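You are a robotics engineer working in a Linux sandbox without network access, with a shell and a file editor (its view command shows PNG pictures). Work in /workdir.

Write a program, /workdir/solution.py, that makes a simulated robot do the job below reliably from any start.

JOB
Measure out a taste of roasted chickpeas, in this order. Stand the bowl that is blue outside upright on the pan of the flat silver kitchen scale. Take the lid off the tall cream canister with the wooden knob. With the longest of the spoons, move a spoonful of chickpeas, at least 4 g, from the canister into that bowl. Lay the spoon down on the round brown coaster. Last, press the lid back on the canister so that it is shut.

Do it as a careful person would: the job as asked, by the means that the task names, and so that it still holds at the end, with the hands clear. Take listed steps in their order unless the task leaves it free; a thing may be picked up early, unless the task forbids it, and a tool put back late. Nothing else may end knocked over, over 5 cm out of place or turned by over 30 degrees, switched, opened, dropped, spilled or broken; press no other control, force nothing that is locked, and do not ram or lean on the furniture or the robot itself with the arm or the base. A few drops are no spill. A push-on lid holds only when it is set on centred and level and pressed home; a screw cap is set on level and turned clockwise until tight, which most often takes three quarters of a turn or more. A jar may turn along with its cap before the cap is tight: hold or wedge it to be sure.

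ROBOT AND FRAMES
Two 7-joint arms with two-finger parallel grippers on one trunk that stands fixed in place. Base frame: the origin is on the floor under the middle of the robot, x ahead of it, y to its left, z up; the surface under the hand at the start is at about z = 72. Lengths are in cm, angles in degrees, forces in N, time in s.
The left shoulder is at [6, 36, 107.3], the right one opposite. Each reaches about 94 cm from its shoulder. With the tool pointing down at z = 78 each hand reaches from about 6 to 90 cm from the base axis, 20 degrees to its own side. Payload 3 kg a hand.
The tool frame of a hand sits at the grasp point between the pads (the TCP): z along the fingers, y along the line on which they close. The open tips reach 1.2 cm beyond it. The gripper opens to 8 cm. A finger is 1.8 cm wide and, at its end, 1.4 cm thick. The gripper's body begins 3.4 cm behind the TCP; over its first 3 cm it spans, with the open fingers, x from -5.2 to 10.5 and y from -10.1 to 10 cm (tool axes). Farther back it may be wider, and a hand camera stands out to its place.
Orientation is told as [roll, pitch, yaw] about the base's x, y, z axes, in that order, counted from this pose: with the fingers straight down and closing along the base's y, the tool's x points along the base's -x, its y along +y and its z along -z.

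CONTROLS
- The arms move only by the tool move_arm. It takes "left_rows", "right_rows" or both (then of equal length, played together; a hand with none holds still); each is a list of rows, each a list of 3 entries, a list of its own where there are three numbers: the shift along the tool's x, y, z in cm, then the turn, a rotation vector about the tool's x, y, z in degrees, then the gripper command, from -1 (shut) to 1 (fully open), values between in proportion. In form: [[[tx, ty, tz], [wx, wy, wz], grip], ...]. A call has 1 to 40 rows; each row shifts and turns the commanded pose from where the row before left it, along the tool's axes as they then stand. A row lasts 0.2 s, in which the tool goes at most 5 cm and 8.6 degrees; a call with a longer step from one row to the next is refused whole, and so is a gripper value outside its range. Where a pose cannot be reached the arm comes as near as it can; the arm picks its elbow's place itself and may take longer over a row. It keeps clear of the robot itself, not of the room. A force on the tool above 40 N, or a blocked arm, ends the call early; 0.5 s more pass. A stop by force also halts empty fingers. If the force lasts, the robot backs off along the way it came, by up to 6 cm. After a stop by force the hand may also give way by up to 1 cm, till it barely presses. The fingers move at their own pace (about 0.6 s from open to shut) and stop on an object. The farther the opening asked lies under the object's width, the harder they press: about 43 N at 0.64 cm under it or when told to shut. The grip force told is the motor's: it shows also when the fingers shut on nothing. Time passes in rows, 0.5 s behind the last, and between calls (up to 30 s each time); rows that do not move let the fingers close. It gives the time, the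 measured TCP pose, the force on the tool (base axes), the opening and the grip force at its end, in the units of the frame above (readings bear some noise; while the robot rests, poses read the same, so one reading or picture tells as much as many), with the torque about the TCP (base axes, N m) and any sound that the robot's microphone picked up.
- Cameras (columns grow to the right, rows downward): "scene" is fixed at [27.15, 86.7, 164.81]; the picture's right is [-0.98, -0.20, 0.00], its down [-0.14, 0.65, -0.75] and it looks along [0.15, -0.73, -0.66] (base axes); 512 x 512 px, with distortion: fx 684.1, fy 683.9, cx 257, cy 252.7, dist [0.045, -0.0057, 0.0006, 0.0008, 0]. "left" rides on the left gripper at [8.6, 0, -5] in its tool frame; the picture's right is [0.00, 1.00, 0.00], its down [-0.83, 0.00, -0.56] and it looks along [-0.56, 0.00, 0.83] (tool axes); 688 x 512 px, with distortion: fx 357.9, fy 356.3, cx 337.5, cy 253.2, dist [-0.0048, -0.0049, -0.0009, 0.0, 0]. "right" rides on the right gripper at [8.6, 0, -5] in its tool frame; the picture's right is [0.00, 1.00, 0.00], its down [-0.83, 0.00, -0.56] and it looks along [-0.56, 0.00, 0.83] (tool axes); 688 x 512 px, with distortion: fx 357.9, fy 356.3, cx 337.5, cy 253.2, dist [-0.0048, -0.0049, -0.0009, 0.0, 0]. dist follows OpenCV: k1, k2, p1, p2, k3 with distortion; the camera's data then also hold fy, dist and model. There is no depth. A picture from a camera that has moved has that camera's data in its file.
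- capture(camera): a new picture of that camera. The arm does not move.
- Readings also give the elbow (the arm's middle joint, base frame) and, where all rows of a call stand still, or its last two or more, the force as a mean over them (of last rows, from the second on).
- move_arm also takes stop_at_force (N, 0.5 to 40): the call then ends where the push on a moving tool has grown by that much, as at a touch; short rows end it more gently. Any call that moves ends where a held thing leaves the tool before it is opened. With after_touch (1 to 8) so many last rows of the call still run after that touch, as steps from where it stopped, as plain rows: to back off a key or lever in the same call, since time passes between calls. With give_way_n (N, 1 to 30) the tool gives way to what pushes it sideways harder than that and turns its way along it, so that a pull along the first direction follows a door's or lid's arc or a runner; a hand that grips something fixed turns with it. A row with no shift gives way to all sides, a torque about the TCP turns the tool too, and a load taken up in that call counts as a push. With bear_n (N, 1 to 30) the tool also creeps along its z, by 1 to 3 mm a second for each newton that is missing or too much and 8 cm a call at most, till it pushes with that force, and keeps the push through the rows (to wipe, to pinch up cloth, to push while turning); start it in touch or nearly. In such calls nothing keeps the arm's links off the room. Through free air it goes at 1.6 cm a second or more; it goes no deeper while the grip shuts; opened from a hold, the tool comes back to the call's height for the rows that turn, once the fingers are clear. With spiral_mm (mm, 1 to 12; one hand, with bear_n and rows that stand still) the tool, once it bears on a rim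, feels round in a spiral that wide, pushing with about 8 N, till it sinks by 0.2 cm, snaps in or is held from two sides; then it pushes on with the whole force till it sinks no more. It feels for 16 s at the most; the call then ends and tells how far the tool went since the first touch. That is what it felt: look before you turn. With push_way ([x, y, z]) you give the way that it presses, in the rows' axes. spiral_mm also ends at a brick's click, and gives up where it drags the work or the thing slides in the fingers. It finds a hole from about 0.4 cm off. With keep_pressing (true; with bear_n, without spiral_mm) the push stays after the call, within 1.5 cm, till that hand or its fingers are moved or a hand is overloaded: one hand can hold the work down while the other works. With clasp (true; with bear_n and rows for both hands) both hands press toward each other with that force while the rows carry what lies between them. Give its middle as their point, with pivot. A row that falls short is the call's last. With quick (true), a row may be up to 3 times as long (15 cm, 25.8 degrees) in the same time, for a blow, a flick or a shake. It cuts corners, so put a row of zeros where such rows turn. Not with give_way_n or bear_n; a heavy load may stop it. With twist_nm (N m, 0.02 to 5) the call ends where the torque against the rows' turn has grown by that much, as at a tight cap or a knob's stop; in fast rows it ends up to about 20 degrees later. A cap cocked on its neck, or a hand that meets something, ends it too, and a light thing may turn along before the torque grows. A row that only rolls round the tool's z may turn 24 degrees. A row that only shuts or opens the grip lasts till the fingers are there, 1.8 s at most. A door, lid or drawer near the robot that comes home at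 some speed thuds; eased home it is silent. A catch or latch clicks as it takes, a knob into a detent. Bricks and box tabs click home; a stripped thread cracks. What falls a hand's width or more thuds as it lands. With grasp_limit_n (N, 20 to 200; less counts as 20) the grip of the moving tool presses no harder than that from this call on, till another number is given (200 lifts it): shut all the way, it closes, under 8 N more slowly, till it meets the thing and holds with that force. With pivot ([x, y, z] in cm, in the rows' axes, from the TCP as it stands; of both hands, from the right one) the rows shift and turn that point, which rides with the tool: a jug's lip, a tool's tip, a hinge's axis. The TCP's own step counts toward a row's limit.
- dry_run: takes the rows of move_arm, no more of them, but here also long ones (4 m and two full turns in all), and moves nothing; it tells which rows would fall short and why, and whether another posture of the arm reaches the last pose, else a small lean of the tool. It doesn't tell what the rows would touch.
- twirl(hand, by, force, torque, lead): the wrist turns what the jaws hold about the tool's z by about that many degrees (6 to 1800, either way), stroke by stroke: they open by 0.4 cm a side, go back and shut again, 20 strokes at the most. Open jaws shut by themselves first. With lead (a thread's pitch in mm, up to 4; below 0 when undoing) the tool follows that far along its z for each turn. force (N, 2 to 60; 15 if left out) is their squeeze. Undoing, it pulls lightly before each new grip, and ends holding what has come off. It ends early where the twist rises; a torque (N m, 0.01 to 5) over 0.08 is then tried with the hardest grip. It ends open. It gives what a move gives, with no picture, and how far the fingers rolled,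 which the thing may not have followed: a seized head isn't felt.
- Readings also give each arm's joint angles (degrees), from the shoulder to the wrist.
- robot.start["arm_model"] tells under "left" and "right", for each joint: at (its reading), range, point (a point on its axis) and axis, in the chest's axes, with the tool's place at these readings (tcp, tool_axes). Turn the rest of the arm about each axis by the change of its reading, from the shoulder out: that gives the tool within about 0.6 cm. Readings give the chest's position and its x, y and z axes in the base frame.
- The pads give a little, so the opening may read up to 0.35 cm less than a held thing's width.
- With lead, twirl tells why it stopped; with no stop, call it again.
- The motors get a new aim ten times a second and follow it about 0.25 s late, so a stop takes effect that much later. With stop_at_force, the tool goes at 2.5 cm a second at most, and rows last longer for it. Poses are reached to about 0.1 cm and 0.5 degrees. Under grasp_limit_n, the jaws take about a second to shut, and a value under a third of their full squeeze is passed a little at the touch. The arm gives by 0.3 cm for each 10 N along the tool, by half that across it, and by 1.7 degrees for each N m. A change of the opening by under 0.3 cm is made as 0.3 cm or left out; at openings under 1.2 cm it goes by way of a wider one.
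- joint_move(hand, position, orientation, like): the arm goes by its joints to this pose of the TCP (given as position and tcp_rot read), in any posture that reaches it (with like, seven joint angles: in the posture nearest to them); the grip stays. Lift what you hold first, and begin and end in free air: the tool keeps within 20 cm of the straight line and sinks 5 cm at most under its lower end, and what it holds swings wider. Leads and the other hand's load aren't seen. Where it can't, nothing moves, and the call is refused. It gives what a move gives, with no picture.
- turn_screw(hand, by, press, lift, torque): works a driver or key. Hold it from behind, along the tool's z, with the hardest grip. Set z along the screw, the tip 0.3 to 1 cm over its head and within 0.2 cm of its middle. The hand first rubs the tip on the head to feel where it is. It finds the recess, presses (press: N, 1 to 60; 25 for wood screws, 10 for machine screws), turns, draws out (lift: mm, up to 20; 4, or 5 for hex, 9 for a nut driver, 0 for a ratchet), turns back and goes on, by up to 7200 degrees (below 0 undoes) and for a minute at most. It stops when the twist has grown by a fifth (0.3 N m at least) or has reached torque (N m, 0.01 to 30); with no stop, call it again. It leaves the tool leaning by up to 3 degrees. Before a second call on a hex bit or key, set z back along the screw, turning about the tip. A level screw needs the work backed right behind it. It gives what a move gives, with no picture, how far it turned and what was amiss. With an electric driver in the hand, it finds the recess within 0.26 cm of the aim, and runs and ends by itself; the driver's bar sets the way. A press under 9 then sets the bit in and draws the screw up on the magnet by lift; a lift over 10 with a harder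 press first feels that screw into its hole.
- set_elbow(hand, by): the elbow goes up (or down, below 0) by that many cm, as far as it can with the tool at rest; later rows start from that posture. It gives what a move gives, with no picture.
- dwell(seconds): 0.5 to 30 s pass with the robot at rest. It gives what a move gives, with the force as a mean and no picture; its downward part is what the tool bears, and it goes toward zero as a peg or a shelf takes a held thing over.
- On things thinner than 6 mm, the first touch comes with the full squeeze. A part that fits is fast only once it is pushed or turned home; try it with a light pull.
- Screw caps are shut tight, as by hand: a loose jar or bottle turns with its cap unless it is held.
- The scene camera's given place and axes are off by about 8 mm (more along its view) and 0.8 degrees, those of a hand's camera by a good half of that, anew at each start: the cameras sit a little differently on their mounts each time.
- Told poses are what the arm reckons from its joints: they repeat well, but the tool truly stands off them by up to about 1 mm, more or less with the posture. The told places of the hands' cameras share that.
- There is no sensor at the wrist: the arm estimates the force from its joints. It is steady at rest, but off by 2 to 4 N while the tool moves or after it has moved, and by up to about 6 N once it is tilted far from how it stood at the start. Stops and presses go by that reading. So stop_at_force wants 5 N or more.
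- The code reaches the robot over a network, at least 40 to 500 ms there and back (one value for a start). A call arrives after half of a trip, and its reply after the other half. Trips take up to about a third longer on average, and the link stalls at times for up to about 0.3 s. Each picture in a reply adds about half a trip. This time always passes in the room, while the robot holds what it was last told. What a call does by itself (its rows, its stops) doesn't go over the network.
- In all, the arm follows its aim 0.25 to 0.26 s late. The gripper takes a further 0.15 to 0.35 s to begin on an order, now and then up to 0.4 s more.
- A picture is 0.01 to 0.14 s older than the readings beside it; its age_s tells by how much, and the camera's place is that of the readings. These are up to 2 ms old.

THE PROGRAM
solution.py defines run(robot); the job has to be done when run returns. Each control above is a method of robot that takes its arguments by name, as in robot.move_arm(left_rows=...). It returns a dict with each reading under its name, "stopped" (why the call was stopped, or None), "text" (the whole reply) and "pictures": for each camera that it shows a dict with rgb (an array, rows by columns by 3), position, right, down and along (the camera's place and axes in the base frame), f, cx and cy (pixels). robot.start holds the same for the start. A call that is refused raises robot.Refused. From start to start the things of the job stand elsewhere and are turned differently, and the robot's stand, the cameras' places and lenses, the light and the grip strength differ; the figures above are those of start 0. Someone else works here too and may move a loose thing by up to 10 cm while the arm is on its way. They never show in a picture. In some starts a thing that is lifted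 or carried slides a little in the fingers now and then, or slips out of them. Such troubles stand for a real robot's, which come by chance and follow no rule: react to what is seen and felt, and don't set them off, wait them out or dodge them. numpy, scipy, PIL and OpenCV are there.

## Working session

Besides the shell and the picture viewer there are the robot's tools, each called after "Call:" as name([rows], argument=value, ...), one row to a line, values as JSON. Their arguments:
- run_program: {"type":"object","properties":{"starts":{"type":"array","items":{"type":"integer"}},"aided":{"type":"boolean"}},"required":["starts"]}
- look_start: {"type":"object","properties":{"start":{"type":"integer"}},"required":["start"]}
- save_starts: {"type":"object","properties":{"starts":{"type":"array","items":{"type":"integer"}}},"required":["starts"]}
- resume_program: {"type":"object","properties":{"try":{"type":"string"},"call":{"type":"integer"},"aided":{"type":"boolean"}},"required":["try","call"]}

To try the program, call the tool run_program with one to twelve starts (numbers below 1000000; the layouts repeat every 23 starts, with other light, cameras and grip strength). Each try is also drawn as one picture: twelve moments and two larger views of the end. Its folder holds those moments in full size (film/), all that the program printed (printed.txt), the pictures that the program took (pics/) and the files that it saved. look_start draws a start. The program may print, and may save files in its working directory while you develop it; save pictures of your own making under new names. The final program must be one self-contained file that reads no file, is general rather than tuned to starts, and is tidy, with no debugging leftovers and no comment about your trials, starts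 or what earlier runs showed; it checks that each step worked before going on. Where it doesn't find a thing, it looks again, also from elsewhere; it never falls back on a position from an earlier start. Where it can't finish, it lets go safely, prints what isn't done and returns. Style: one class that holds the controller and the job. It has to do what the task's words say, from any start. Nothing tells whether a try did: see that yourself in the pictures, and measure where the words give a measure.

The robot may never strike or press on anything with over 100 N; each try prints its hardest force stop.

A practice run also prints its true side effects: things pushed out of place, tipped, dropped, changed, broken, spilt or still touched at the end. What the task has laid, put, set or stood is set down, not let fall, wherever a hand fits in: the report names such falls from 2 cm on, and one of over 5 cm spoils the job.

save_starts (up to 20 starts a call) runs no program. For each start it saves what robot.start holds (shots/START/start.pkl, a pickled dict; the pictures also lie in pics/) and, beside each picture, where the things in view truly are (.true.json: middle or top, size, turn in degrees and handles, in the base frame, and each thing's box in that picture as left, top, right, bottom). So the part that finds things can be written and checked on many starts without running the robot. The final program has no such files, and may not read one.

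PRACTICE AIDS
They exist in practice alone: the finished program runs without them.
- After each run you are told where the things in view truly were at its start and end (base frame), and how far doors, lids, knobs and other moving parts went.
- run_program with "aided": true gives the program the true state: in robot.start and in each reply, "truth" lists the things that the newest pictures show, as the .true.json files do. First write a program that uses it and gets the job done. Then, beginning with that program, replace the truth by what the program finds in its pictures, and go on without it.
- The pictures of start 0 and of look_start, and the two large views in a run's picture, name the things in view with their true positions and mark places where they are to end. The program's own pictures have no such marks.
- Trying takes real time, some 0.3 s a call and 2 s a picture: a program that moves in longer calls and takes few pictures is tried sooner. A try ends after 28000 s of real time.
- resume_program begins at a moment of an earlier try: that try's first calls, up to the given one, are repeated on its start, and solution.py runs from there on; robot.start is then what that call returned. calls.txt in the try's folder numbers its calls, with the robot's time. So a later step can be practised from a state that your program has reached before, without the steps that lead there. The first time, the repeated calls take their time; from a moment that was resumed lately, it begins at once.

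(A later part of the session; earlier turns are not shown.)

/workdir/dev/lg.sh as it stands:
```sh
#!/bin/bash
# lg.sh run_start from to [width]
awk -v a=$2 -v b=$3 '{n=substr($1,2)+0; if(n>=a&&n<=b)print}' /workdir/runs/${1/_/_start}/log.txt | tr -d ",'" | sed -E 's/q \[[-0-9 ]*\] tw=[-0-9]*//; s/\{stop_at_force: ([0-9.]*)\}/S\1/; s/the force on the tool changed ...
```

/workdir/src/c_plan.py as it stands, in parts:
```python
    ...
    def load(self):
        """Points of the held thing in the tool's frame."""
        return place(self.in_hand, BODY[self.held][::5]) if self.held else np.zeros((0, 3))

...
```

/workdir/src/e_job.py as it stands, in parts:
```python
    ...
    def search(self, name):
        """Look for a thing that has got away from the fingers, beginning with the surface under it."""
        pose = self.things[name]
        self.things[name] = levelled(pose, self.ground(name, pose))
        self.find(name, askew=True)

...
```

```bash
cd /workdir; for s in 141 143 116 113 126; do echo == $s; grep -E "hold.*spoon|ERROR|grasp.*spoon|STEP|UPT|DRAG|display|exceed|40" runs/037_start$s/log.txt | grep -v " mv .*w .* q .*[0-9] *$" | tr -d "'" | cut -c1-170 | head -50; done
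```

```text
== 141
[0 0s] STEP survey
[9 9s] STEP stand_bowl
[26 46s] ERROR the bowl slipped out of the fingers [stand_bowl:1161, rise:344, go:337, move:333, play:307, send:1456, send:297]
[52 79s] ERROR the bowl slipped out of the fingers [stand_bowl:1164, hover:1119, carry:1109, travel:394, go:337, move:333, play:307, send:1456, send:297]
[93 135s] ERROR the bowl slipped out of the fingers [stand_bowl:1164, hover:1124, carry:1109, travel:394, go:337, move:333, play:307, send:1456, send:297]
[97 142s] look p26 bowl True [0.84/240] moved=0.37 err=[0.09, -0.3, 0.0] tilt=0/0
[122 172s] ERROR the bowl slipped out of the fingers [stand_bowl:1164, hover:1121, find:942, inspect:934, lookouts:929, travel:394, go:337, move:333, play:307, send:1456,
[129 181s] display p37 333.0
[129 181s] STEP open_canister
[137 196s] grasp p40 lid True [0.60/78, 0.65/88] err=[0.0, -0.02, 0.0] tilt=0/0 in_hand [-0.08 -0.12  3.92] bias [-0.02 -0.   -0.22] [-0.2  1.6  0. ]
[142 208s]  mv r 14 {stop_at_force: 6} [49.02, 25.02, 75.92] d=1.51/0.2 F [-1.4, 0.9, 0.0] w 1.98 q [34, 66, 30, 69, -35, 54, 40] tw=-25  row 10 (right hand): the force o
[148 217s] STEP serve
[156 237s]  mv l 13 {stop_at_force: 6} [46.87, 9.07, 74.33] d=0.77/0.3 F [1.3, 2.7, 0.0] w 0.0 q [-10, 45, 46, 140, 45, -21, 92] tw=31  row 12 (left hand): the force on t
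[157 238s]  mv l 4 {stop_at_force: 6} [46.86, 9.05, 74.33] d=0.77/0.1 F [0.5, 1.7, -0.6] w 0.0 q [-10, 45, 46, 140, 45, -21, 92] tw=31  row 3 (left hand): the force on th
[161 246s]  mv l 17 {stop_at_force: 6} [46.75, 8.94, 73.49] d=0.93/0.3 F [0.2, 0.8, -0.3] w 2.59 q [-10, 47, 45, 140, 45, -22, 91] tw=29  row 15 (left hand): the force on
[164 249s] grasp p48 spoon True [0.90/157, 0.89/155] err=[-0.03, -0.15, 0.0] tilt=0/4 yaw=-1 in_hand [2.31 0.18 2.76] bias [ 0.01 -0.    0.07] [-0.  -0.5  0. ]
[165 251s]  mv l 4  [46.68, 8.97, 76.65] d=0.14/0.1 F [1.4, 1.3, -2.0] w 0.0 q [-10, 40, 46, 142, 48, -18, 92] tw=37  row 4 (left hand): the held thing left the tool; the
[165 251s] ERROR the spoon slipped out of the fingers [serve:1327, take_spoon:1266, take_lying_spoon:1255, rise:344, go:337, move:333, play:307, send:1456, send:297]
[174 262s] UPTURNED p51 False [0.86/128, 0.86/141, 0.46/76] err=[-0.12, 0.02, 0.0] tilt=0/0 yaw=0
[180 278s]  mv l 17 {stop_at_force: 6} [46.56, 9.18, 73.49] d=0.93/0.2 F [0.1, 2.3, 0.6] w 2.59 q [-12, 49, 48, 140, 47, -24, 89] tw=28  row 15 (left hand): the force on 
[183 280s] grasp p54 spoon True [0.96/171, 0.94/168] err=[-0.03, -0.16, 0.0] tilt=0/0 yaw=-1 in_hand [2.38 0.15 2.86] bias [ 0.01 -0.    0.06] [-0.  -0.3  0. ]
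[185 282s] hold p55 spoon [0.94/167, 0.96/171] [ 0. -0.  0.] [-0.  0.  0.] err=[-0.12, -0.24, -0.03] tilt=0/0 yaw=-0
[189 296s] hold p56 spoon [0.74/134, 0.99/191] [0.17 0.05 0.15] [-0.  -4.7  0.2] err=[0.26, -0.06, 0.06] tilt=3/3 yaw=1
[196 316s] hold p58 spoon [0.54/104, 0.90/154] [ 0.13 -0.07  0.37] [ -0.3 -28.9  -1.3] err=[0.46, 0.17, 0.02] tilt=21/22 yaw=-0
[198 321s] hold p59 spoon [0.60/106, 0.91/129] [ 0.15 -0.01  0.17] [  0.1 -12.6   0.6] err=[0.35, 0.11, -0.22] tilt=5/5 yaw=0
[200 324s] hold p60 spoon [0.79/112, 0.91/136] [-0.08  0.   -0.04] [ 0.   3.  -0.1] err=[0.35, 0.07, 0.03] tilt=11/14 yaw=0
[204 334s] hold p61 spoon [0.81/123, 0.88/136] [-0.13 -0.03 -0.03] [ 0.   2.7 -0.8] err=[0.27, -0.22, 0.06] tilt=11/11 yaw=0
[212 350s] ERROR the spoon slipped out of the fingers [serve:1323, enough_served:1318, weigh:977, lookouts:929, travel:394, go:337, move:333, play:307, send:1456, send:29
[224 377s] look p66 spoon True [0.00/4, 0.40/50, 0.41/53, 0.80/40] moved=8.12 err=[-1.56, -0.2, -4.8] tilt=0/152 yaw=2
[227 384s] display p67 nan
[230 390s] display p68 387.0
[230 390s] STEP rest_spoon
[230 390s] DRAG left [-7.5  0.   1.4] [-0. -6.]
[238 416s] DRAG left [-7.5 -0.   1.4] [1.6 5.8]
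[252 466s] DRAG left [-7.5  0.   1.4] [6. 0.]
[260 496s] look p73 spoon False [0.00/17, 0.28/38, 0.29/38, 0.40/21] moved=0.00 err=[-4.62, -0.18, -1.47] tilt=32/36 yaw=-17
[266 516s] ERROR the spoon is not to be seen [rest_spoon:1341, take_spoon:1266, take_lying_spoon:1254, take:1008, plan:1251, drag_spoon:1216, inspect:938]
[275 544s] ERROR the spoon is not to be seen [rest_spoon:1341, take_spoon:1266, take_leaning_spoon:1220, inspect:938]
[284 571s] ERROR the spoon is not to be seen [rest_spoon:1341, take_spoon:1266, take_leaning_spoon:1220, inspect:938]
[293 598s] ERROR the spoon is not to be seen [rest_spoon:1341, take_spoon:1266, take_leaning_spoon:1220, inspect:938]
[296 603s] look p85 spoon False [0.00/14, 0.27/37, 0.28/40, 0.42/25] moved=0.00 err=[-4.62, -0.18, -1.47] tilt=32/36 yaw=-17
[302 624s] ERROR the spoon is not to be seen [rest_spoon:1341, take_spoon:1266, take_leaning_spoon:1220, inspect:938]
[305 630s] look p88 spoon False [0.00/12, 0.25/42, 0.27/40, 0.42/27] moved=0.00 err=[-4.62, -0.18, -1.47] tilt=32/36 yaw=-17
[308 641s] look p89 spoon False [0.00/16, 0.28/36, 0.33/40, 0.35/19] moved=0.00 err=[-4.62, -0.18, -1.47] tilt=32/36 yaw=-17
[311 651s] ERROR the spoon is not to be seen [rest_spoon:1341, take_spoon:1266, take_leaning_spoon:1220, inspect:938]
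[311 651s] STEP withdraw
== 143
[0 0s] STEP survey
[9 10s] STEP stand_bowl
[54 86s] display p17 333.0
[54 86s] STEP open_canister
[61 102s]  mv l 3  [67.93, 3.34, 88.06] d=0.01/0.0 F [-0.2, 2.0, -0.2] w 1.98 q [18, 40, 13, 90, -10, 52, -71] tw=-77 pop 
[73 124s] look p24 canister True [0.85/240] moved=0.08 err=[0.09, 0.01, 0.05] tilt=0/0
[73 124s] STEP serve
[82 141s] grasp p27 spoon True [0.95/159, 0.93/152] err=[0.09, -0.04, 0.0] tilt=0/1 yaw=-1 in_hand [2.27 0.07 2.79] bias [0.03 0.01 0.11] [ 0.  -1.  -0.1]
[83 143s] ERROR the spoon slipped out of the fingers [serve:1327, take_spoon:1266, take_lying_spoon:1255, rise:344, go:337, move:333, play:307, send:1456, send:297]
[92 154s] UPTURNED p30 False [0.81/128, 0.74/89, 0.39/52] err=[0.15, -0.1, 0.0] tilt=0/14 yaw=1
[107 181s] grasp p34 spoon True [0.99/174, 0.99/169] err=[0.14, 0.0, 0.0] tilt=0/4 yaw=-1 in_hand [2.41 0.13 2.85] bias [0.03 0.01 0.13] [ 0.  -1.2 -0.1]
[109 183s] hold p35 spoon [0.99/170, 0.99/172] [0. 0. 0.] [-0.  0. -0.] err=[0.17, -0.05, 0.12] tilt=0/4 yaw=0
[112 190s] hold p36 spoon [0.81/138, 0.94/161] [-0.06  0.04  0.03] [-0.  -0.3  0.1] err=[0.21, -0.07, 0.09] tilt=8/9 yaw=-0
[119 210s] hold p38 spoon [0.78/136, 0.90/157] [ 0.03 -0.07  0.07] [ 0.  -1.  -0.2] err=[0.19, -0.07, 0.08] tilt=7/6 yaw=-1
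[123 221s] hold p39 spoon [0.80/139, 0.88/168] [ 0.  0. -0.] [ 0.  0. -0.] err=[0.15, -0.06, 0.1] tilt=8/7 yaw=-0
[124 221s] look p40 bowl True [0.93/162] moved=0.20 err=[0.15, -0.11, 0.0] tilt=0/0
[132 241s] display p41 345.0
[132 241s] STEP rest_spoon
[135 247s] hold p42 spoon [0.72/132, 0.83/143] [0.11 0.   0.06] [-0.1  2.   1.1] err=[0.29, -0.05, 0.4] tilt=3/5 yaw=-1
[142 258s] STEP stand_bowl
[142 258s] STEP shut_canister
[164 309s] STEP withdraw
== 116
[0 0s] STEP survey
[9 8s] STEP stand_bowl
[51 69s]  mv l 14 {stop_at_force: 6} [45.52, -25.96, 79.54] d=1.40/0.4 F [0.3, 0.4, -2.9] w 1.04 q [44, 60, 26, 70, -46, 65, -142] tw=-152  row 11 (left hand): the force 
[57 77s] display p17 333.0
[57 77s] STEP open_canister
[76 107s] STEP serve
[86 130s] grasp p27 spoon True [0.95/165, 0.92/161] err=[-0.2, 0.03, 0.0] tilt=0/0 yaw=1 in_hand [ 2.36 -0.09  2.82] bias [ 0.02 -0.01  0.09] [-0.  -0.7  0. ]
[88 132s] hold p28 spoon [0.84/145, 0.95/164] [0.   0.03 0.02] [-0.   0.2 -0. ] err=[-0.24, 0.06, -0.01] tilt=0/0 yaw=0
[91 137s] hold p29 spoon [0.82/140, 0.87/146] [0. 0. 0.] [ 0. -0.  0.] err=[-0.12, 0.17, 0.04] tilt=8/8 yaw=-0
[98 156s] hold p31 spoon [0.56/104, 0.87/156] [-0.03  0.    0.18] [-0.  -9.2 -0.3] err=[-0.15, 0.17, 0.3] tilt=1/8 yaw=-1
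[100 158s] hold p32 spoon [0.56/114, 0.86/161] [0.08 0.03 0.12] [-0.1 -9.6 -1.1] err=[-0.14, 0.22, 0.08] tilt=2/5 yaw=-1
[102 161s] hold p33 spoon [0.53/106, 0.84/120] [0.21 0.04 0.3 ] [ -0.  -24.6  -0.1] err=[-0.29, 0.42, -0.76] tilt=16/5 yaw=-0
[104 164s] hold p34 spoon [0.61/87, 0.79/63] [0.28 0.24 0.38] [ -0.  -28.8  -0.1] err=[-0.35, 0.15, -2.62] tilt=21/20 yaw=0
[106 168s] hold p35 spoon [0.51/40, 0.79/68] [-0.15 -0.13 -0.06] [ 0.   5.7 -0.1] err=[0.32, -0.76, -2.14] tilt=14/48 yaw=-0
[110 177s] hold p36 spoon [0.45/39, 0.57/54] [-0.09  0.13 -0.04] [-0.   3.5  0.1] err=[-0.12, -0.48, -1.72] tilt=11/37 yaw=0
[122 207s] display p39 nan
[125 215s] look p40 scale True [1.00/87] moved=0.31 err=[0.01, -0.09, 0.0] tilt=0/0
[125 215s] display p40 338.0
[125 215s] STEP rest_spoon
[128 225s] ERROR the spoon slipped out of the fingers [rest_spoon:1342, hover:1119, carry:1109, travel:394, go:337, move:333, play:307, send:1456, send:297]
[134 234s] look p42 spoon True [0.28/36, 0.40/55, 0.41/53, 0.76/76] moved=18.99 err=[-0.24, -0.0, 0.0] tilt=0/14 yaw=1
[140 247s] TRI p44 [0.90/87, 0.69/108, 0.72/105] err=[-0.06, 0.03, 0.07] tilt=21/14 yaw=0 roll -21
[140 247s] TRI p44 [0.83/78, 0.53/76, 0.47/60] err=[0.21, 0.06, -0.59] tilt=20/14 yaw=-4 roll -17
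[140 247s] TRI p44 [0.90/87, 0.69/108, 0.72/106] err=[-0.06, 0.03, 0.07] tilt=21/14 yaw=0 roll -21
[140 247s] TRI p44 [0.65/63, 0.37/55, 0.48/61] err=[0.26, 0.04, -0.64] tilt=13/14 yaw=-2 roll -8
[144 266s] ERROR the spoon could not be grasped [rest_spoon:1341, take_spoon:1266, take_leaning_spoon:1233]
[155 276s] ERROR the left hand stopped short: out of reach [rest_spoon:1341, take_spoon:1266, take_leaning_spoon:1220, inspect:934, lookouts:929, travel:394, go:341]
[171 313s] ERROR the spoon could not be grasped [rest_spoon:1341, take_spoon:1266, take_leaning_spoon:1233]
[182 322s] ERROR the left hand stopped short: out of reach [rest_spoon:1341, take_spoon:1266, take_leaning_spoon:1220, inspect:934, lookouts:929, travel:394, go:341]
[198 358s] ERROR the spoon could not be grasped [rest_spoon:1341, take_spoon:1266, take_leaning_spoon:1233]
[198 358s] STEP withdraw
== 113
[0 0s] STEP survey
[9 9s] STEP stand_bowl
[32 51s] ERROR the bowl slipped out of the fingers [stand_bowl:1164, hover:1119, carry:1109, travel:394, go:337, move:333, play:307, send:1456, send:297]
[69 99s] display p20 333.0
[69 99s] STEP open_canister
[88 136s] STEP serve
[98 159s] grasp p30 spoon True [0.94/159, 0.92/154] err=[-0.17, 0.05, 0.0] tilt=0/3 yaw=-1 in_hand [2.41 0.18 2.78] bias [ 0.   -0.    0.04] [ 0. -0. -0.]
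[100 161s] hold p31 spoon [0.82/137, 0.98/162] [-0.02  0.05  0.08] [ 0.   1.  -0.2] err=[-0.27, -0.11, 0.02] tilt=1/3 yaw=-0
[103 167s] hold p32 spoon [0.85/144, 0.96/166] [0.04 0.03 0.03] [ 0.  -0.2 -0.1] err=[-0.32, -0.08, -0.06] tilt=8/8 yaw=0
[110 187s] hold p34 spoon [0.54/95, 0.87/170] [ 0.18 -0.02  0.36] [  0.1 -28.3   0.6] err=[-0.34, -0.02, 0.18] tilt=20/22 yaw=-0
[112 191s] hold p35 spoon [0.47/94, 0.81/72] [ 0.17 -0.05  0.3 ] [ -0.4 -24.1  -1.7] err=[-0.39, 0.12, 0.23] tilt=16/18 yaw=-0
[114 196s] hold p36 spoon [0.67/87, 0.79/95] [0.01 0.   0.03] [-0.  -3.4 -1. ] err=[-0.5, 0.19, 0.02] tilt=5/6 yaw=-0
[118 206s] hold p37 spoon [0.71/89, 0.65/83] [0. 0. 0.] [-0. -0. -0.] err=[-0.39, 0.36, 0.03] tilt=8/9 yaw=-1
[130 239s] look p40 scale True [0.98/90] moved=0.34 err=[-0.25, 0.05, 0.0] tilt=0/0
[130 239s] display p40 nan
[133 245s] display p41 334.0
[135 250s] hold p42 spoon [0.66/85, 0.73/92] [0.06 0.06 0.03] [ 0.  -0.6 -0.8] err=[-0.32, 0.09, 0.34] tilt=56/58 yaw=-2
[140 268s] look p43 spoon True [0.93/180] moved=0.17 err=[-0.26, 0.06, 0.0] tilt=0/0 yaw=-0
[149 282s] grasp p46 spoon True [0.96/167, 0.97/164] err=[-0.1, 0.1, 0.0] tilt=0/2 yaw=-1 in_hand [2.35 0.24 2.78] bias [0.01 0.   0.07] [ 0.  -0.5 -0. ]
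[151 284s] hold p47 spoon [0.98/166, 0.98/165] [ 0. -0.  0.] [ 0. -0. -0.] err=[-0.31, 0.05, -0.01] tilt=0/2 yaw=-0
[154 290s] hold p48 spoon [0.97/162, 0.96/161] [ 0. -0.  0.] [ 0. -0. -0.] err=[-0.31, -0.05, -0.02] tilt=8/8 yaw=0
[161 310s] hold p50 spoon [0.89/155, 0.95/163] [ 0. -0.  0.] [ 0. -0. -0.] err=[-0.26, -0.09, 0.13] tilt=8/6 yaw=-0
[165 321s] hold p51 spoon [0.75/130, 0.94/166] [ 0.   -0.02  0.06] [ 0.  -1.8  0.6] err=[-0.31, 0.04, 0.11] tilt=6/6 yaw=-0
[174 340s] look p53 scale True [1.00/53] moved=0.36 err=[-0.24, 0.08, 0.0] tilt=0/0
[174 340s] display p53 345.0
[174 340s] STEP rest_spoon
[177 346s] hold p54 spoon [0.81/140, 0.77/133] [-0.  0. -0.] [-0.  0.  0.] err=[-0.19, -0.04, 0.33] tilt=1/2 yaw=-0
[184 356s] STEP stand_bowl
[184 356s] STEP shut_canister
[201 389s]  mv r 5 {bear_n: 12, spiral_mm: 7} [70.25, -6.85, 88.18] d=1.29/0.5 F [-0.9, 1.1, 1.4] w 1.99 q [-121, -51, 134, 87, 40, 59, -102] tw=81 snap row 5 (right hand
[204 393s] STEP withdraw
== 126
[0 0s] STEP survey
[9 8s] STEP stand_bowl
[50 70s] display p14 333.0
[50 70s] STEP open_canister
[55 79s] look p16 lid True [0.77/140] moved=0.08 err=[-0.01, 0.22, 0.0] tilt=0/0
[69 102s] STEP serve
[78 118s] grasp p24 spoon True [0.94/164, 0.92/160] err=[0.1, -0.1, 0.0] tilt=0/0 yaw=-0 in_hand [2.34 0.1  2.87] bias [0.01 0.   0.07] [-0.  -0.5  0. ]
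[80 120s] hold p25 spoon [0.87/151, 0.93/162] [0. 0. 0.] [-0. -0. -0.] err=[0.03, -0.18, -0.01] tilt=0/0 yaw=-0
[83 126s] hold p26 spoon [0.92/160, 0.87/151] [0. 0. 0.] [-0. -0. -0.] err=[0.17, 0.06, 0.01] tilt=8/8 yaw=-0
[90 144s] hold p28 spoon [0.89/157, 0.98/182] [0.1  0.07 0.07] [ 0.  -2.3 -0.8] err=[0.22, 0.1, -0.08] tilt=6/8 yaw=-0
[95 156s] hold p29 spoon [0.59/116, 0.91/181] [0.04 0.04 0.15] [ 0.  -7.  -0.3] err=[0.23, -0.01, 0.03] tilt=1/4 yaw=1
[104 174s] display p31 344.0
[104 174s] STEP rest_spoon
[108 188s] hold p32 spoon [0.75/153, 0.87/172] [ 0.13 -0.02  0.05] [-0.  -2.5  0.7] err=[-0.06, -0.35, 0.0] tilt=10/10 yaw=0
[115 198s] STEP stand_bowl
[115 198s] STEP shut_canister
[128 219s] hold p40 lid [0.88/119, 0.89/119] [-0.  0.  0.] [-0. -0.  0.] err=[-0.01, 0.26, 0.02] tilt=0/0
[132 227s]  mv l 8 {bear_n: 30} [67.87, 10.28, 87.94] d=0.29/0.6 F [-0.5, 0.4, 0.6] w 1.94 q [19, 34, 4, 99, -3, 47, 54] tw=53  row 6 (left hand): the force on the tool p
[135 232s] STEP withdraw
```

```bash
cd /workdir; cat runs/034_start142/printed.txt runs/035_start142/printed.txt; grep -E "hold.*spoon|ERROR|grasp.*spoon" runs/035_start142/log.txt | tr -d "'," | cut -c1-150; dev/lg.sh 037_126 128 133 260; dev/lg.sh 037_113 108 126
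```

```text
0 8 12
1 23 27
2 38 42
  File "solution.py", line 331, in move
    return self.play({self.hand: self.route(self.hand, goals, step, spin, pivot)}, **options)
           ~~~~~~~~~^^^^^^^^^^^^^^^^^^^^^^^^^^^^^^^^^^^^^^^^^^^^^^^^^^^^^^^^^^^^^^^^^^^^^^^^^
  File "solution.py", line 305, in play
    self.send(piece, **options)
    ~~~~~~~~~^^^^^^^^^^^^^^^^^^
  File "solution.py", line 1453, in send
    try: super().send(paths,**o)
         ~~~~~~~~~~~~^^^^^^^^^^^
  File "solution.py", line 295, in send
    raise RuntimeError(f"the {self.lost} slipped out of the fingers")
RuntimeError: the spoon slipped out of the fingers

[]
(5.2, 14) right 0.99 -22 [-39, -51] p 10
(4.3, 15) right 1.05 0 [0, 0] p 23
(5, 8) right 1.02 -21 [-38, -55] p 36
(3.3, 12) right 1.05 0 [-1, -1] p 50
(6.5, 12) the spoon slipped out of the fingers
(4, 8) right 1.05 -9 [-29, -44] p 66
(5, 20) right 1.02 -5 [-5, -5] p 83
(7.5, 15) right 0.84 0 [0, 0] p 98
(2.5, 12) the spoon slipped out of the fingers
['spoon moved 2@71', 'spoon moved 2@145', 'upturned False', 'spoon moved 2@192', 'upturned False', 'upturned False', 'upturned False', 'spoon moved 16@307']
[9 111s] grasp p03 spoon True [0.99/173 0.99/180] err=[-0.0 -0.2 0.0] tilt=0/1 yaw=-2 in_hand [3.92 0.05 2.56] bias [0.08 0.04 0.48] [ 0.  -5.1 -0.5]
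[11 113s] hold p04 spoon [0.91/167 0.99/180] [ 0.08 -0.03  0.06] [ 0.  -3.   0.6] err=[0.2 -0.2 -0.08] tilt=3/2 yaw=-0
[14 119s] hold p05 spoon [0.57/105 0.93/176] [0.25 0.12 0.05] [-0.  -1.7  0.6] err=[-0.13 -0.48 -0.02] tilt=6/7 yaw=-0
[21 137s] hold p07 spoon [0.42/100 0.92/184] [0.07 0.06 0.22] [  0.1 -20.6   0.3] err=[-0.19 -0.33 0.28] tilt=12/16 yaw=-0
[23 140s] hold p08 spoon [0.60/118 0.87/157] [0.17 0.01 0.21] [  0.  -17.    0.3] err=[-0.27 -0.31 0.68] tilt=9/17 yaw=-0
[25 143s] hold p09 spoon [0.54/99 0.77/120] [ 0.27 -0.    0.17] [ -0.1 -12.1  -1.1] err=[-0.3 -0.22 0.26] tilt=4/7 yaw=-1
[27 145s] hold p10 spoon [0.66/103 0.74/107] [ 0.08 -0.01  0.06] [ 0.  -4.7  0.2] err=[-0.3 -0.13 0.42] tilt=3/2 yaw=-0
[29 152s] hold p11 spoon [0.74/104 0.83/115] [0.08 0.02 0.04] [-0.  -2.9 -0.2] err=[-0.31 -0.11 0.39] tilt=5/3 yaw=-0
[31 157s] hold p12 spoon [0.76/103 0.93/126] [-0.05 -0.06  0.  ] [-0.  -0.1 -0.5] err=[0.1 -0.47 0.37] tilt=41/45 yaw=0
[45 185s] grasp p16 spoon True [1.00/189 1.00/178] err=[-0.09 -0.05 0.0] tilt=0/3 yaw=-1 in_hand [6.66 0.16 3.37] bias [0.23 0.02 1.4 ] [ 0.  -9.  -0.
[47 187s] hold p17 spoon [0.61/109 0.99/178] [-0.09  0.01  0.14] [ 0.  -7.7  0.6] err=[1.59 -1.27 0.18] tilt=8/13 yaw=-1
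[50 191s] hold p18 spoon [0.32/57 0.39/74] [0. 0. 0.] [-0. -0. -0.] err=[1.67 -3.59 6.04] tilt=8/57 yaw=-2
[57 209s] hold p20 spoon [0.34/61 0.42/79] [0. 0. 0.] [-0. -0. -0.] err=[1.75 -3.59 6.11] tilt=8/57 yaw=-1
[59 210s] hold p21 spoon [0.37/66 0.40/76] [0. 0. 0.] [-0. -0. -0.] err=[1.73 -3.65 6.15] tilt=8/57 yaw=-1
[61 211s] hold p22 spoon [0.36/64 0.38/73] [0. 0. 0.] [-0. -0. -0.] err=[1.74 -3.59 6.05] tilt=8/58 yaw=-1
[63 212s] hold p23 spoon [0.37/67 0.40/76] [0. 0. 0.] [-0. -0. -0.] err=[1.72 -3.66 6.12] tilt=8/57 yaw=-2
[65 219s] hold p24 spoon [0.36/64 0.39/75] [0. 0. 0.] [-0. -0. -0.] err=[1.76 -3.62 6.03] tilt=8/57 yaw=-1
[67 223s] hold p25 spoon [0.66/118 0.94/179] [0.15 0.01 0.17] [ -0.  -13.4  -0.1] err=[1.56 -1.24 -0.39] tilt=13/14 yaw=0
[80 245s] grasp p29 spoon True [0.98/171 0.99/174] err=[-0.13 -0.13 0.0] tilt=0/1 yaw=-1 in_hand [4.28 0.18 2.08] bias [0.07 0.03 0.7 ] [-0.1 -7.1 -0.
[82 247s] hold p30 spoon [0.81/143 0.99/175] [0.04 0.   0.05] [-0.  -0.8  0.6] err=[-0.06 -0.3 0.04] tilt=1/2 yaw=-0
[85 251s] hold p31 spoon [0.87/155 0.98/176] [0.11 0.03 0.06] [-0.  -0.9  0.2] err=[-0.2 -0.28 0.08] tilt=7/6 yaw=0
[92 269s] hold p33 spoon [0.63/112 0.97/190] [ 0.34 -0.02  0.27] [  0.2 -20.2   0.9] err=[-0.14 -0.37 0.34] tilt=12/16 yaw=-1
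[94 272s] hold p34 spoon [0.71/138 0.90/179] [0.18 0.02 0.2 ] [ -0.1 -16.9  -0.5] err=[-0.14 -0.33 0.65] tilt=9/16 yaw=-1
[96 275s] hold p35 spoon [0.49/99 0.90/145] [ 0.17 -0.02  0.2 ] [ -0.1 -16.7  -0.7] err=[-0.24 -0.27 0.61] tilt=8/16 yaw=-1
[98 278s] hold p36 spoon [0.54/88 0.94/129] [0.11 0.03 0.11] [ 0.  -9.   0.1] err=[-0.29 -0.22 0.65] tilt=1/8 yaw=0
[100 285s] hold p37 spoon [0.79/107 0.90/115] [ 0.07 -0.02  0.03] [-0.  -2.7 -0.7] err=[-0.4 -0.06 0.54] tilt=5/3 yaw=-1
[102 289s] hold p38 spoon [0.84/108 0.92/120] [-0.04 -0.03  0.01] [ 0.  -0.  -0.2] err=[0.19 -0.48 0.55] tilt=40/47 yaw=-0
[116 316s] grasp p42 spoon True [0.99/191 1.00/183] err=[0.11 -0.22 0.0] tilt=0/12 yaw=-2 in_hand [7.94 0.22 3.21] bias [ 0.15 -0.01  1.76] [  0.2 -10
[118 318s] hold p43 spoon [0.99/183 1.00/193] [0. 0. 0.] [ 0. -0.  0.] err=[1.9 -1.65 0.61] tilt=0/14 yaw=-2
[121 322s] hold p44 spoon [0.95/175 0.99/197] [0. 0. 0.] [ 0. -0.  0.] err=[0.86 -2.25 0.94] tilt=8/13 yaw=-2
[131 345s] hold p47 spoon [0.97/179 1.00/192] [0. 0. 0.] [ 0. -0.  0.] err=[0.93 -2.21 0.67] tilt=8/15 yaw=-2
[133 346s] hold p48 spoon [0.72/132 1.00/193] [-0.15  0.05  0.08] [-0.  -0.8  0.4] err=[0.82 -2.16 0.51] tilt=7/15 yaw=-2
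[135 348s] hold p49 spoon [0.98/184 0.98/192] [-0.  0.  0.] [-0. -0. -0.] err=[0.84 -2.2 0.44] tilt=8/15 yaw=-3
[137 349s] hold p50 spoon [0.95/181 1.00/193] [-0.  0.  0.] [-0. -0. -0.] err=[0.84 -2.19 0.44] tilt=8/15 yaw=-3
[139 356s] hold p51 spoon [0.98/181 1.00/193] [-0.  0.  0.] [-0. -0. -0.] err=[0.78 -2.22 0.68] tilt=8/15 yaw=-3
[141 360s] hold p52 spoon [0.98/181 0.99/189] [-0.  0.  0.] [-0. -0. -0.] err=[1.86 -1.59 0.34] tilt=0/16 yaw=-3
[160 387s] grasp p58 spoon True [1.00/187 1.00/168] err=[0.12 -0.19 0.0] tilt=0/3 yaw=-1 in_hand [7.38 0.1  2.48] bias [ 0.22 -0.    1.53] [-0.  -9.6 
[162 388s] hold p59 spoon [1.00/168 0.99/174] [-0.  0.  0.] [-0.  0. -0.] err=[2.02 -1.36 0.06] tilt=0/3 yaw=-0
[165 392s] hold p60 spoon [0.99/168 1.00/174] [-0.  0.  0.] [-0.  0. -0.] err=[0.99 -2.15 0.34] tilt=9/9 yaw=-0
[177 417s] hold p63 spoon [0.45/79 1.00/181] [-0.24  0.03  0.2 ] [-0.  -8.9  1.2] err=[0.74 -2.12 0.67] tilt=1/10 yaw=-1
[179 420s] hold p64 spoon [0.68/124 0.95/180] [ 0.29 -0.03  0.24] [  0.1 -19.8   0.3] err=[0.74 -2.0 -0.48] tilt=12/13 yaw=-1
[181 423s] hold p65 spoon [0.46/103 0.79/160] [0.25 0.02 0.18] [  0.1 -15.2   0.7] err=[0.75 -1.96 0.18] tilt=7/13 yaw=-1
[183 426s] hold p66 spoon [0.53/109 0.81/124] [ 0.2  -0.04  0.18] [ -0.2 -15.1  -1.6] err=[0.7 -1.88 0.16] tilt=7/12 yaw=-2
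[185 432s] hold p67 spoon [0.43/66 0.84/104] [0.14 0.04 0.14] [ -0.1 -11.3  -0.7] err=[0.68 -1.82 0.54] tilt=3/11 yaw=-1
[187 437s] hold p68 spoon [0.86/108 0.94/120] [-0.05 -0.04  0.01] [-0.  -0.2 -0.9] err=[1.5 -1.16 -0.68] tilt=43/52 yaw=-1
[207 474s] grasp p74 spoon True [0.99/178 0.96/179] err=[-0.23 -0.14 0.0] tilt=0/1 yaw=-2 in_hand [3.96 0.17 3.11] bias [-0.07  0.03  0.54] [ 0.  -5.7
[209 475s] hold p75 spoon [0.85/154 0.99/197] [ 0.25 -0.04  0.1 ] [ 0.  -7.6  0.7] err=[0.18 -0.47 -0.55] tilt=8/2 yaw=-0
[212 480s] hold p76 spoon [0.94/186 0.97/188] [-0. -0.  0.] [0. 0. 0.] err=[0.04 -0.56 -0.35] tilt=8/14 yaw=-0
[216 481s] hold p78 spoon [0.90/178 0.95/188] [-0. -0.  0.] [0. 0. 0.] err=[-0.02 -0.57 -0.4] tilt=8/13 yaw=0
[223 499s] hold p80 spoon [0.50/97 0.93/186] [0.04 0.06 0.04] [ 0.  -4.6  1. ] err=[-0.08 -0.45 -0.18] tilt=4/7 yaw=0
[225 501s] hold p81 spoon [0.91/183 0.90/178] [ 0.  0. -0.] [-0.  0. -0.] err=[-0.15 -0.47 -0.2] tilt=8/11 yaw=0
[227 502s] hold p82 spoon [0.91/187 0.92/184] [ 0.  0. -0.] [-0.  0. -0.] err=[-0.12 -0.46 -0.19] tilt=8/11 yaw=0
[229 503s] hold p83 spoon [0.91/184 0.92/180] [ 0.  0. -0.] [-0.  0. -0.] err=[-0.14 -0.53 -0.19] tilt=8/11 yaw=0
[231 510s] hold p84 spoon [0.88/181 0.91/183] [ 0.  0. -0.] [-0.  0. -0.] err=[-0.12 -0.51 0.02] tilt=8/9 yaw=-0
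[233 514s] hold p85 spoon [0.87/177 0.93/188] [0.04 0.01 0.05] [-0.  -1.9 -0.8] err=[0.15 -0.45 -0.15] tilt=2/1 yaw=1
[252 540s] grasp p91 spoon True [0.86/117 0.78/109] err=[-0.1 -0.07 0.0] tilt=0/6 yaw=-2 in_hand [1.41 0.22 1.93] bias [ 0.03 -0.    0.16] [-0.1 -3.  
[254 541s] hold p92 spoon [0.71/99 0.89/118] [0.06 0.16 0.02] [ 0.   2.8 -1.4] err=[-0.24 -0.38 0.08] tilt=3/6 yaw=1
[257 545s] hold p93 spoon [0.75/97 0.84/110] [0.04 0.1  0.06] [ 0.   0.3 -0.4] err=[-0.46 -0.16 0.06] tilt=8/9 yaw=1
[264 563s] hold p95 spoon [0.82/107 0.82/107] [0. 0. 0.] [-0. -0.  0.] err=[-0.39 -0.23 0.03] tilt=8/7 yaw=1
[266 564s] hold p96 spoon [0.76/99 0.77/105] [0. 0. 0.] [-0. -0.  0.] err=[-0.46 -0.21 0.07] tilt=8/8 yaw=1
[268 566s] hold p97 spoon [0.76/99 0.77/103] [0. 0. 0.] [-0. -0.  0.] err=[-0.44 -0.15 -0.02] tilt=8/8 yaw=1
[270 567s] hold p98 spoon [0.76/100 0.80/107] [0. 0. 0.] [-0. -0.  0.] err=[-0.39 -0.19 0.08] tilt=8/8 yaw=1
[272 574s] hold p99 spoon [0.92/120 0.80/107] [0. 0. 0.] [-0. -0.  0.] err=[-0.46 -0.28 0.02] tilt=8/8 yaw=1
[274 578s] hold p100 spoon [0.84/109 0.83/110] [0. 0. 0.] [-0. -0.  0.] err=[-0.27 -0.47 0.07] tilt=0/8 yaw=1
[293 604s] grasp p106 spoon True [1.00/179 0.99/177] err=[-0.08 -0.45 0.0] tilt=0/2 yaw=-3 in_hand [ 7.92 -0.24  3.18] bias [ 0.03 -0.04  1.2 ] [-0.2 
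[295 605s] hold p107 spoon [0.31/54 1.00/199] [0.03 0.06 0.12] [ 0.  -7.4  2.2] err=[1.02 -1.09 0.42] tilt=7/12 yaw=-1
[298 609s] hold p108 spoon [0.30/58 0.44/95] [ 0. -0.  0.] [-0.  0.  0.] err=[1.72 -3.59 7.7] tilt=8/56 yaw=-0
[128 219s] hold p40 lid [0.88/119 0.89/119] [-0. 0. 0.] [-0. -0. 0.] err=[-0.01 0.26 0.02] tilt=0/0
[129 219s] look p41 canister True [0.53/68] moved=0.26 err=[-0.1 0.19 0.05] tilt=0/0
[130 221s] mv l 1 [67.72 10.24 92.53] d=0.07/0.2 F [1.4 -1.3 -0.6] w 1.94 
[131 226s] mv l 21 S8 [67.75 10.35 88.2] d=0.74/0.3 F [-0.1 0.7 1.6] w 1.94 row 21 (left hand): FORCE
[132 227s] mv l 8 {bear_n: 30} [67.87 10.28 87.94] d=0.29/0.6 F [-0.5 0.4 0.6] w 1.94 row 6 (left hand): the force on the tool passed its limit at 40 N (the
[133 229s] mv l 3 [67.87 10.28 87.93] d=0.01/0.0 F [-0.2 0.6 1.0] w 4.57 snap 
[108 180s] mv r 15 S10 [67.66 -2.76 87.59] d=0.06/0.3 F [-0.1 2.4 -1.0] w 0.92 
[109 187s] mv r 32 S10 [65.09 2.01 88.0] d=0.11/0.2 F [0.3 1.1 0.4] w 0.92 
[110 187s] hold p34 spoon [0.54/95 0.87/170] [ 0.18 -0.02 0.36] [ 0.1 -28.3 0.6] err=[-0.34 -0.02 0.18] tilt=20/22 yaw=-0
[111 191s] mv r 13 [64.75 2.37 88.01] d=0.06/0.1 F [1.8 2.2 1.3] w 0.92 
[112 191s] hold p35 spoon [0.47/94 0.81/72] [ 0.17 -0.05 0.3 ] [ -0.4 -24.1 -1.7] err=[-0.39 0.12 0.23] tilt=16/18 yaw=-0
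[113 196s] mv r 12 [64.6 2.52 87.86] d=0.07/0.3 F [1.4 3.7 1.3] w 0.92 
[114 196s] hold p36 spoon [0.67/87 0.79/95] [0.01 0. 0.03] [-0. -3.4 -1. ] err=[-0.5 0.19 0.02] tilt=5/6 yaw=-0
[115 197s] mv r 2 [64.52 2.61 87.95] d=0.08/0.2 F [2.3 4.0 1.2] w 0.92 
[117 206s] mv r 37 [42.99 -15.01 84.95] d=0.07/0.3 F [0.9 4.0 1.0] w 0.92 
[118 206s] hold p37 spoon [0.71/89 0.65/83] [0. 0. 0.] [-0. -0. -0.] err=[-0.39 0.36 0.03] tilt=8/9 yaw=-1
[119 206s] look p38 bowl False [0.57/102 0.57/103] moved=0.00 err=[-0.02 -0.05 0.0] tilt=0/0
[121 215s] mv r 34 [50.82 -30.27 101.0] d=0.10/0.1 F [0.8 3.2 -1.3] w 0.92 
[122 215s] look p39 bowl True [0.84/185] moved=0.12 err=[-0.01 0.07 0.0] tilt=0/0
[123 223s] mv r 34 [42.95 -14.9 84.99] d=0.08/0.3 F [1.9 4.7 1.0] w 0.92 
[124 232s] mv r 34 S7.0 [45.2 -23.52 90.09] d=0.16/0.3 F [0.5 1.3 -1.3] w 0.92 
[125 233s] mv r 4 [45.26 -23.31 89.94] d=0.12/0.4 F [1.3 0.2 -0.1] w 0.92 
[126 235s] mv r 3 [45.26 -23.31 89.95] d=0.01/0.0 F [1.1 0.1 -0.1] w 0.92 
```

```bash
cd /workdir/dev; cat > t46.py <<'EOF'
import glob,re,numpy as np,collections
rows=[]
for f in sorted(glob.glob('/workdir/runs/*/log.txt')):
    run=f.split('/')[-2]
    if int(run[:3])<14: continue
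    L=open(f).read().split('\n')
    for i,l in enumerate(L):
        if ' grasp ' in l and 'spoon True' in l:
            g=list(map(float,re.search(r'in_hand \[([^\]]*)\]',l).group(1).split())); w=float(re.search(r' w (\S+)',L[i-1]).group(1))
            t=re.search(r'tilt=\d+/(\d+)',l); t0=float(re.match(r'\[\d+ (\d+)s',l).group(1)); out='ok'; ws=[]
            for m in L[i+1:]:
                if 'ERROR' in m and ('slipped' in m or 'flipped' in m):
                    out=f"{'SLIP' if 'slipped' in m else 'FLIP'} +{float(re.match(r'.\d+ (\d+)s',m).group(1))-t0:.0f}s ws={ws[-3:]}"; break
                if ' mv ' in m:
                    x=float(re.search(r' w (\S+)',m).group(1)); ws.append(x)
                    if x>2: out=f"ok {float(re.match(r'.\d+ (\d+)s',m).group(1))-t0:.0f}s"; break
            rows.append((np.hypot(g[0],g[2]),g,w,t and t.group(1),out,run))
rows.sort(key=lambda r:r[0])
for lo,hi in ((0,2.0),(2.0,3.0),(3.0,4.0),(4.0,5.2),(5.2,20)):
    R=[r for r in rows if lo<=r[0]<hi]; bad=[r for r in R if not r[4].startswith('ok')]
    print(lo,hi,len(R),'bad',len(bad), 'tilts ok',sorted(int(r[3]) for r in R if r[3] and r not in bad))
    for r in bad: print('   ',r[1:])
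EOF
python3 t46.py; cat slips.py | head -20
```

```text
0 2.0 4 bad 0 tilts ok [2, 5, 10, 14]
2.0 3.0 1 bad 0 tilts ok [6]
3.0 4.0 18 bad 4 tilts ok [0, 1, 1, 2, 2, 2, 3, 4, 4, 4, 4, 5, 35, 42]
    ([2.27, 0.07, 2.79], 0.9, '1', 'SLIP +2s ws=[0.03]', '037_start143')
    ([2.31, 0.18, 2.76], 0.94, '4', 'SLIP +2s ws=[0.0]', '037_start141')
    ([2.36, -0.09, 2.82], 0.93, '0', 'SLIP +95s ws=[0.89, 0.15, 0.0]', '037_start116')
    ([2.38, 0.15, 2.86], 0.91, '0', 'SLIP +70s ws=[0.86, 0.86, 0.0]', '037_start141')
4.0 5.2 87 bad 14 tilts ok [0, 0, 0, 0, 0, 0, 0, 0, 0, 0, 0, 0, 0, 0, 0, 0, 0, 0, 0, 0, 0, 0, 0, 0, 0, 0, 0, 0, 0, 0, 0, 0, 0, 0, 0, 1, 1, 1, 1, 1, 1, 1, 1, 1, 1, 1, 1, 1, 1, 1, 1, 1, 1, 2, 2, 2, 2, 2, 2, 3, 3, 3, 3, 3, 4, 4, 4, 4, 9, 177, 177, 177, 178]
    ([2.44, 0.03, 3.58], 0.96, '0', 'SLIP +42s ws=[0.96, 1.18, 0.0]', '031_start73')
    ([4.3, 0.06, 1.33], 0.99, '4', 'SLIP +5s ws=[0.99, 0.0]', '021_start70')
    ([2.61, 0.33, 3.7], 0.91, '18', 'SLIP +55s ws=[0.21, 0.21, 0.18]', '015_start50')
    ([3.59, 0.22, 2.97], 0.96, '1', 'SLIP +2s ws=[0.0]', '025_start118')
    ([3.56, 0.13, 3.02], 0.99, '0', 'SLIP +81s ws=[0.99, 0.99, 0.0]', '033_start141')
    ([3.6, 0.07, 3.05], 0.97, '0', 'SLIP +88s ws=[0.97, 0.97, 0.0]', '017_start72')
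    ([3.64, 0.25, 3.02], 0.96, '4', 'SLIP +9s ws=[0.96, 0.0]', '025_start118')
    ([3.65, -0.05, 3.01], 0.99, '0', 'SLIP +30s ws=[1.01, 1.01, 0.0]', '033_start135')
    ([3.64, 0.16, 3.04], 0.96, '1', 'SLIP +6s ws=[0.96, 0.0]', '025_start118')
    ([3.73, 0.14, 3.04], 1.01, '1', 'SLIP +35s ws=[1.01, 1.01, 0.0]', '025_start113')
    ([3.71, 0.0, 3.07], 0.99, '0', 'SLIP +6s ws=[1.01, 0.0]', '015_start66')
    ([3.83, -0.0, 3.06], 0.99, '0', 'SLIP +37s ws=[1.02, 1.02, 0.0]', '033_start143')
    ([3.89, 0.02, 3.05], 0.97, '0', 'SLIP +76s ws=[0.95, 0.95, 0.0]', '033_start140')
    ([3.9, 0.15, 3.11], 0.93, '17', 'SLIP +66s ws=[0.93, 0.9, 0.14]', '015_start68')
5.2 20 11 bad 1 tilts ok [0, 1, 2, 3, 3, 12, 31, 35, 36, 38]
    ([4.67, 0.18, 2.78], 1.04, '1', 'SLIP +28s ws=[1.04, 1.04, 0.0]', '033_start138')
import re,glob,sys,numpy as np
n=0; grasps={}
for f in sorted(glob.glob('/workdir/runs/0[0-9]*/log.txt')):
    if int(f.split('/')[-2][:3])<8: continue
    n+=1; t0=None; name=None
    for l in open(f):
        m=re.match(r'\[(\d+) (\d+)s\]\s+(.*)',l)
        if not m: continue
        t=int(m[2]); s=m[3]
        if s.startswith('mv'):
            p=np.array(eval(re.search(r'\[[-\d., ]+\]',s)[0])); w=float(re.search(r' w ([-\d.]+)',s)[1])
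            if name:
                L+=np.linalg.norm(p-last)
                if w<{'bowl':.55,'lid':.7,'spoon':.3}[name]:
                    print(f.split('/')[-2],name,f'#{k[name]}','t',t-t0,'path %.0f'%L,'up %.0f'%(p[2]-z0),'w',w,'left' if 'left the tool' in s else ''); name=None
                elif w>2.3: name=None
            last=p
        if s.startswith('STEP survey'): k={'bowl':0,'lid':0,'spoon':0}
        g=re.match(r'grasp p\d+ (\w+) True',s)
        if g: name=g[1]; t0=t; L=0; z0=last[2]; k[name]+=1; grasps[name]=grasps.get(name,0)+1
```

```bash
cd /workdir; ls runs/037_start141/ | head -3; python3 - <<'EOF'
import pickle
d=pickle.load(open('/workdir/runs/037_start141/p48.pkl','rb'))
print([t for t in d['truth'] if t['name']=='spoon']); print(d['read'].keys()); print(d['read']['left_gripper_force'])
import glob
for s in (141,142,143,126,116,113):
    out=[]
    for f in sorted(glob.glob(f'/workdir/runs/037_start{s}/p*.pkl')):
        d=pickle.load(open(f,'rb'))
        if d['held']=='spoon': out.append(d['read'][d['hand']+'_gripper_force'])
    print(s,out)
EOF
dev/lg.sh 037_141 204 213 200; dev/lg.sh 037_116 122 129 200
```

```text
calls.txt
film
film.png
[{'name': 'spoon', 'centre': [48.3, 6.2, 72.9], 'size': [18.9, 3.9, 1.8], 'yaw': -62.0, 'tilt': 4, 'foot_top_z': [71.9, 73.9], 'handles': [[47.0, 8.5, 72.9]]}]
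dict_keys(['stopped', 'clock', 'left_position', 'left_tcp_rot', 'left_wrist_force', 'left_mean force', 'left_moment', 'left_gripper_width', 'left_gripper_force', 'left_joint angles', 'left_elbow', 'right_position', 'right_tcp_rot', 'right_wrist_force', 'right_mean force', 'right_moment', 'right_gripper_width', 'right_gripper_force', 'right_joint angles', 'right_elbow', "left joints allow a turn about the tool's z of", 'chest position', 'chest axes'])
21.2
141 [20.9, 21.6, 21.6, 21.1, 21.1, 21.4, 21.1, 21.1]
142 [20.4, 19.8, 19.8, 20.0, 20.6, 20.6, 20.0, 20.7, 20.1, 20.3, 20.3]
143 [23.3, 22.7, 22.7, 23.3, 23.3, 23.3, 23.3, 23.0, 23.0]
126 [32.4, 32.2, 32.2, 32.7, 31.9, 31.9, 32.0, 32.1, 32.1]
116 [24.0, 24.3, 24.3, 23.8, 23.5, 24.0, 24.2, 24.1, 24.2, 24.2, 24.1, 24.4, 23.6]
113 [22.7, 23.4, 23.4, 22.7, 23.6, 22.7, 22.6, 22.6, 22.5, 22.8, 23.0, 23.5, 22.9, 23.2, 23.2, 22.6, 23.3, 23.3, 23.2, 22.5, 22.5]
[204 334s] hold p61 spoon [0.81/123 0.88/136] [-0.13 -0.03 -0.03] [ 0. 2.7 -0.8] err=[0.27 -0.22 0.06] tilt=11/11 yaw=0
[205 334s] look p62 bowl True [0.80/170] moved=0.14 err=[0.1 -0.13 0.0] tilt=0/0
[206 336s] mv l 1 [38.24 -15.87 85.2] d=0.07/0.6 F [1.2 2.4 -0.7] w 0.88 
[207 344s] mv l 34 S7.0 [47.05 -16.86 89.82] d=0.11/0.3 F [-1.6 0.9 -0.3] w 0.86 
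[208 346s] mv l 4 [47.08 -16.89 89.99] d=0.07/0.3 F [-1.0 1.1 -0.8] w 0.86 
[209 347s] mv l 3 [47.08 -16.9 90.01] d=0.02/0.1 F [-0.9 1.1 -0.9] w 0.86 
[210 348s] mv l 3 [47.02 -16.92 96.95] d=0.09/0.1 F [-0.6 1.2 -1.1] w 0.86 
[212 350s] mv l 16 [45.48 -9.7 96.11] d=14.81/41.2 F [0.2 0.8 0.3] w 0.0 row 5 (left hand): the held thing left the tool; the commanded pose is
[212 350s] ERROR the spoon slipped out of the fingers [serve:1323 enough_served:1318 weigh:977 lookouts:929 travel:394 go:337 move:333 play:307 send:1456 send:297]
[212 350s] RECOVER 
[213 352s] mv l 3 [45.47 -9.71 96.11] d=0.01/0.1 F [-0.3 0.7 0.4] w 2.59 
[122 207s] look p39 scale True [1.00/88] moved=0.44 err=[-0.14 0.17 0.0] tilt=0/0
[122 207s] display p39 nan
[124 215s] mv r 33 [34.08 -27.06 90.16] d=0.11/0.6 F [1.3 -0.7 -0.8] w 0.89 
[125 215s] look p40 scale True [1.00/87] moved=0.31 err=[0.01 -0.09 0.0] tilt=0/0
[125 215s] display p40 338.0
[125 215s] STEP rest_spoon
[127 224s] mv r 40 [66.4 14.47 87.51] d=0.19/0.4 F [-1.9 -0.6 -1.1] w 0.15 
[128 225s] mv r 5 [66.83 14.53 87.39] d=5.32/20.6 F [1.7 -0.4 -0.5] w 0.0 row 1 (right hand): the held thing left the tool; the commanded pose i
[128 225s] ERROR the spoon slipped out of the fingers [rest_spoon:1342 hover:1119 carry:1109 travel:394 go:337 move:333 play:307 send:1456 send:297]
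[128 225s] RECOVER 
[129 227s] mv r 3 [66.82 14.5 87.41] d=0.04/0.1 F [-0.1 -1.0 0.8] w 2.59 
```

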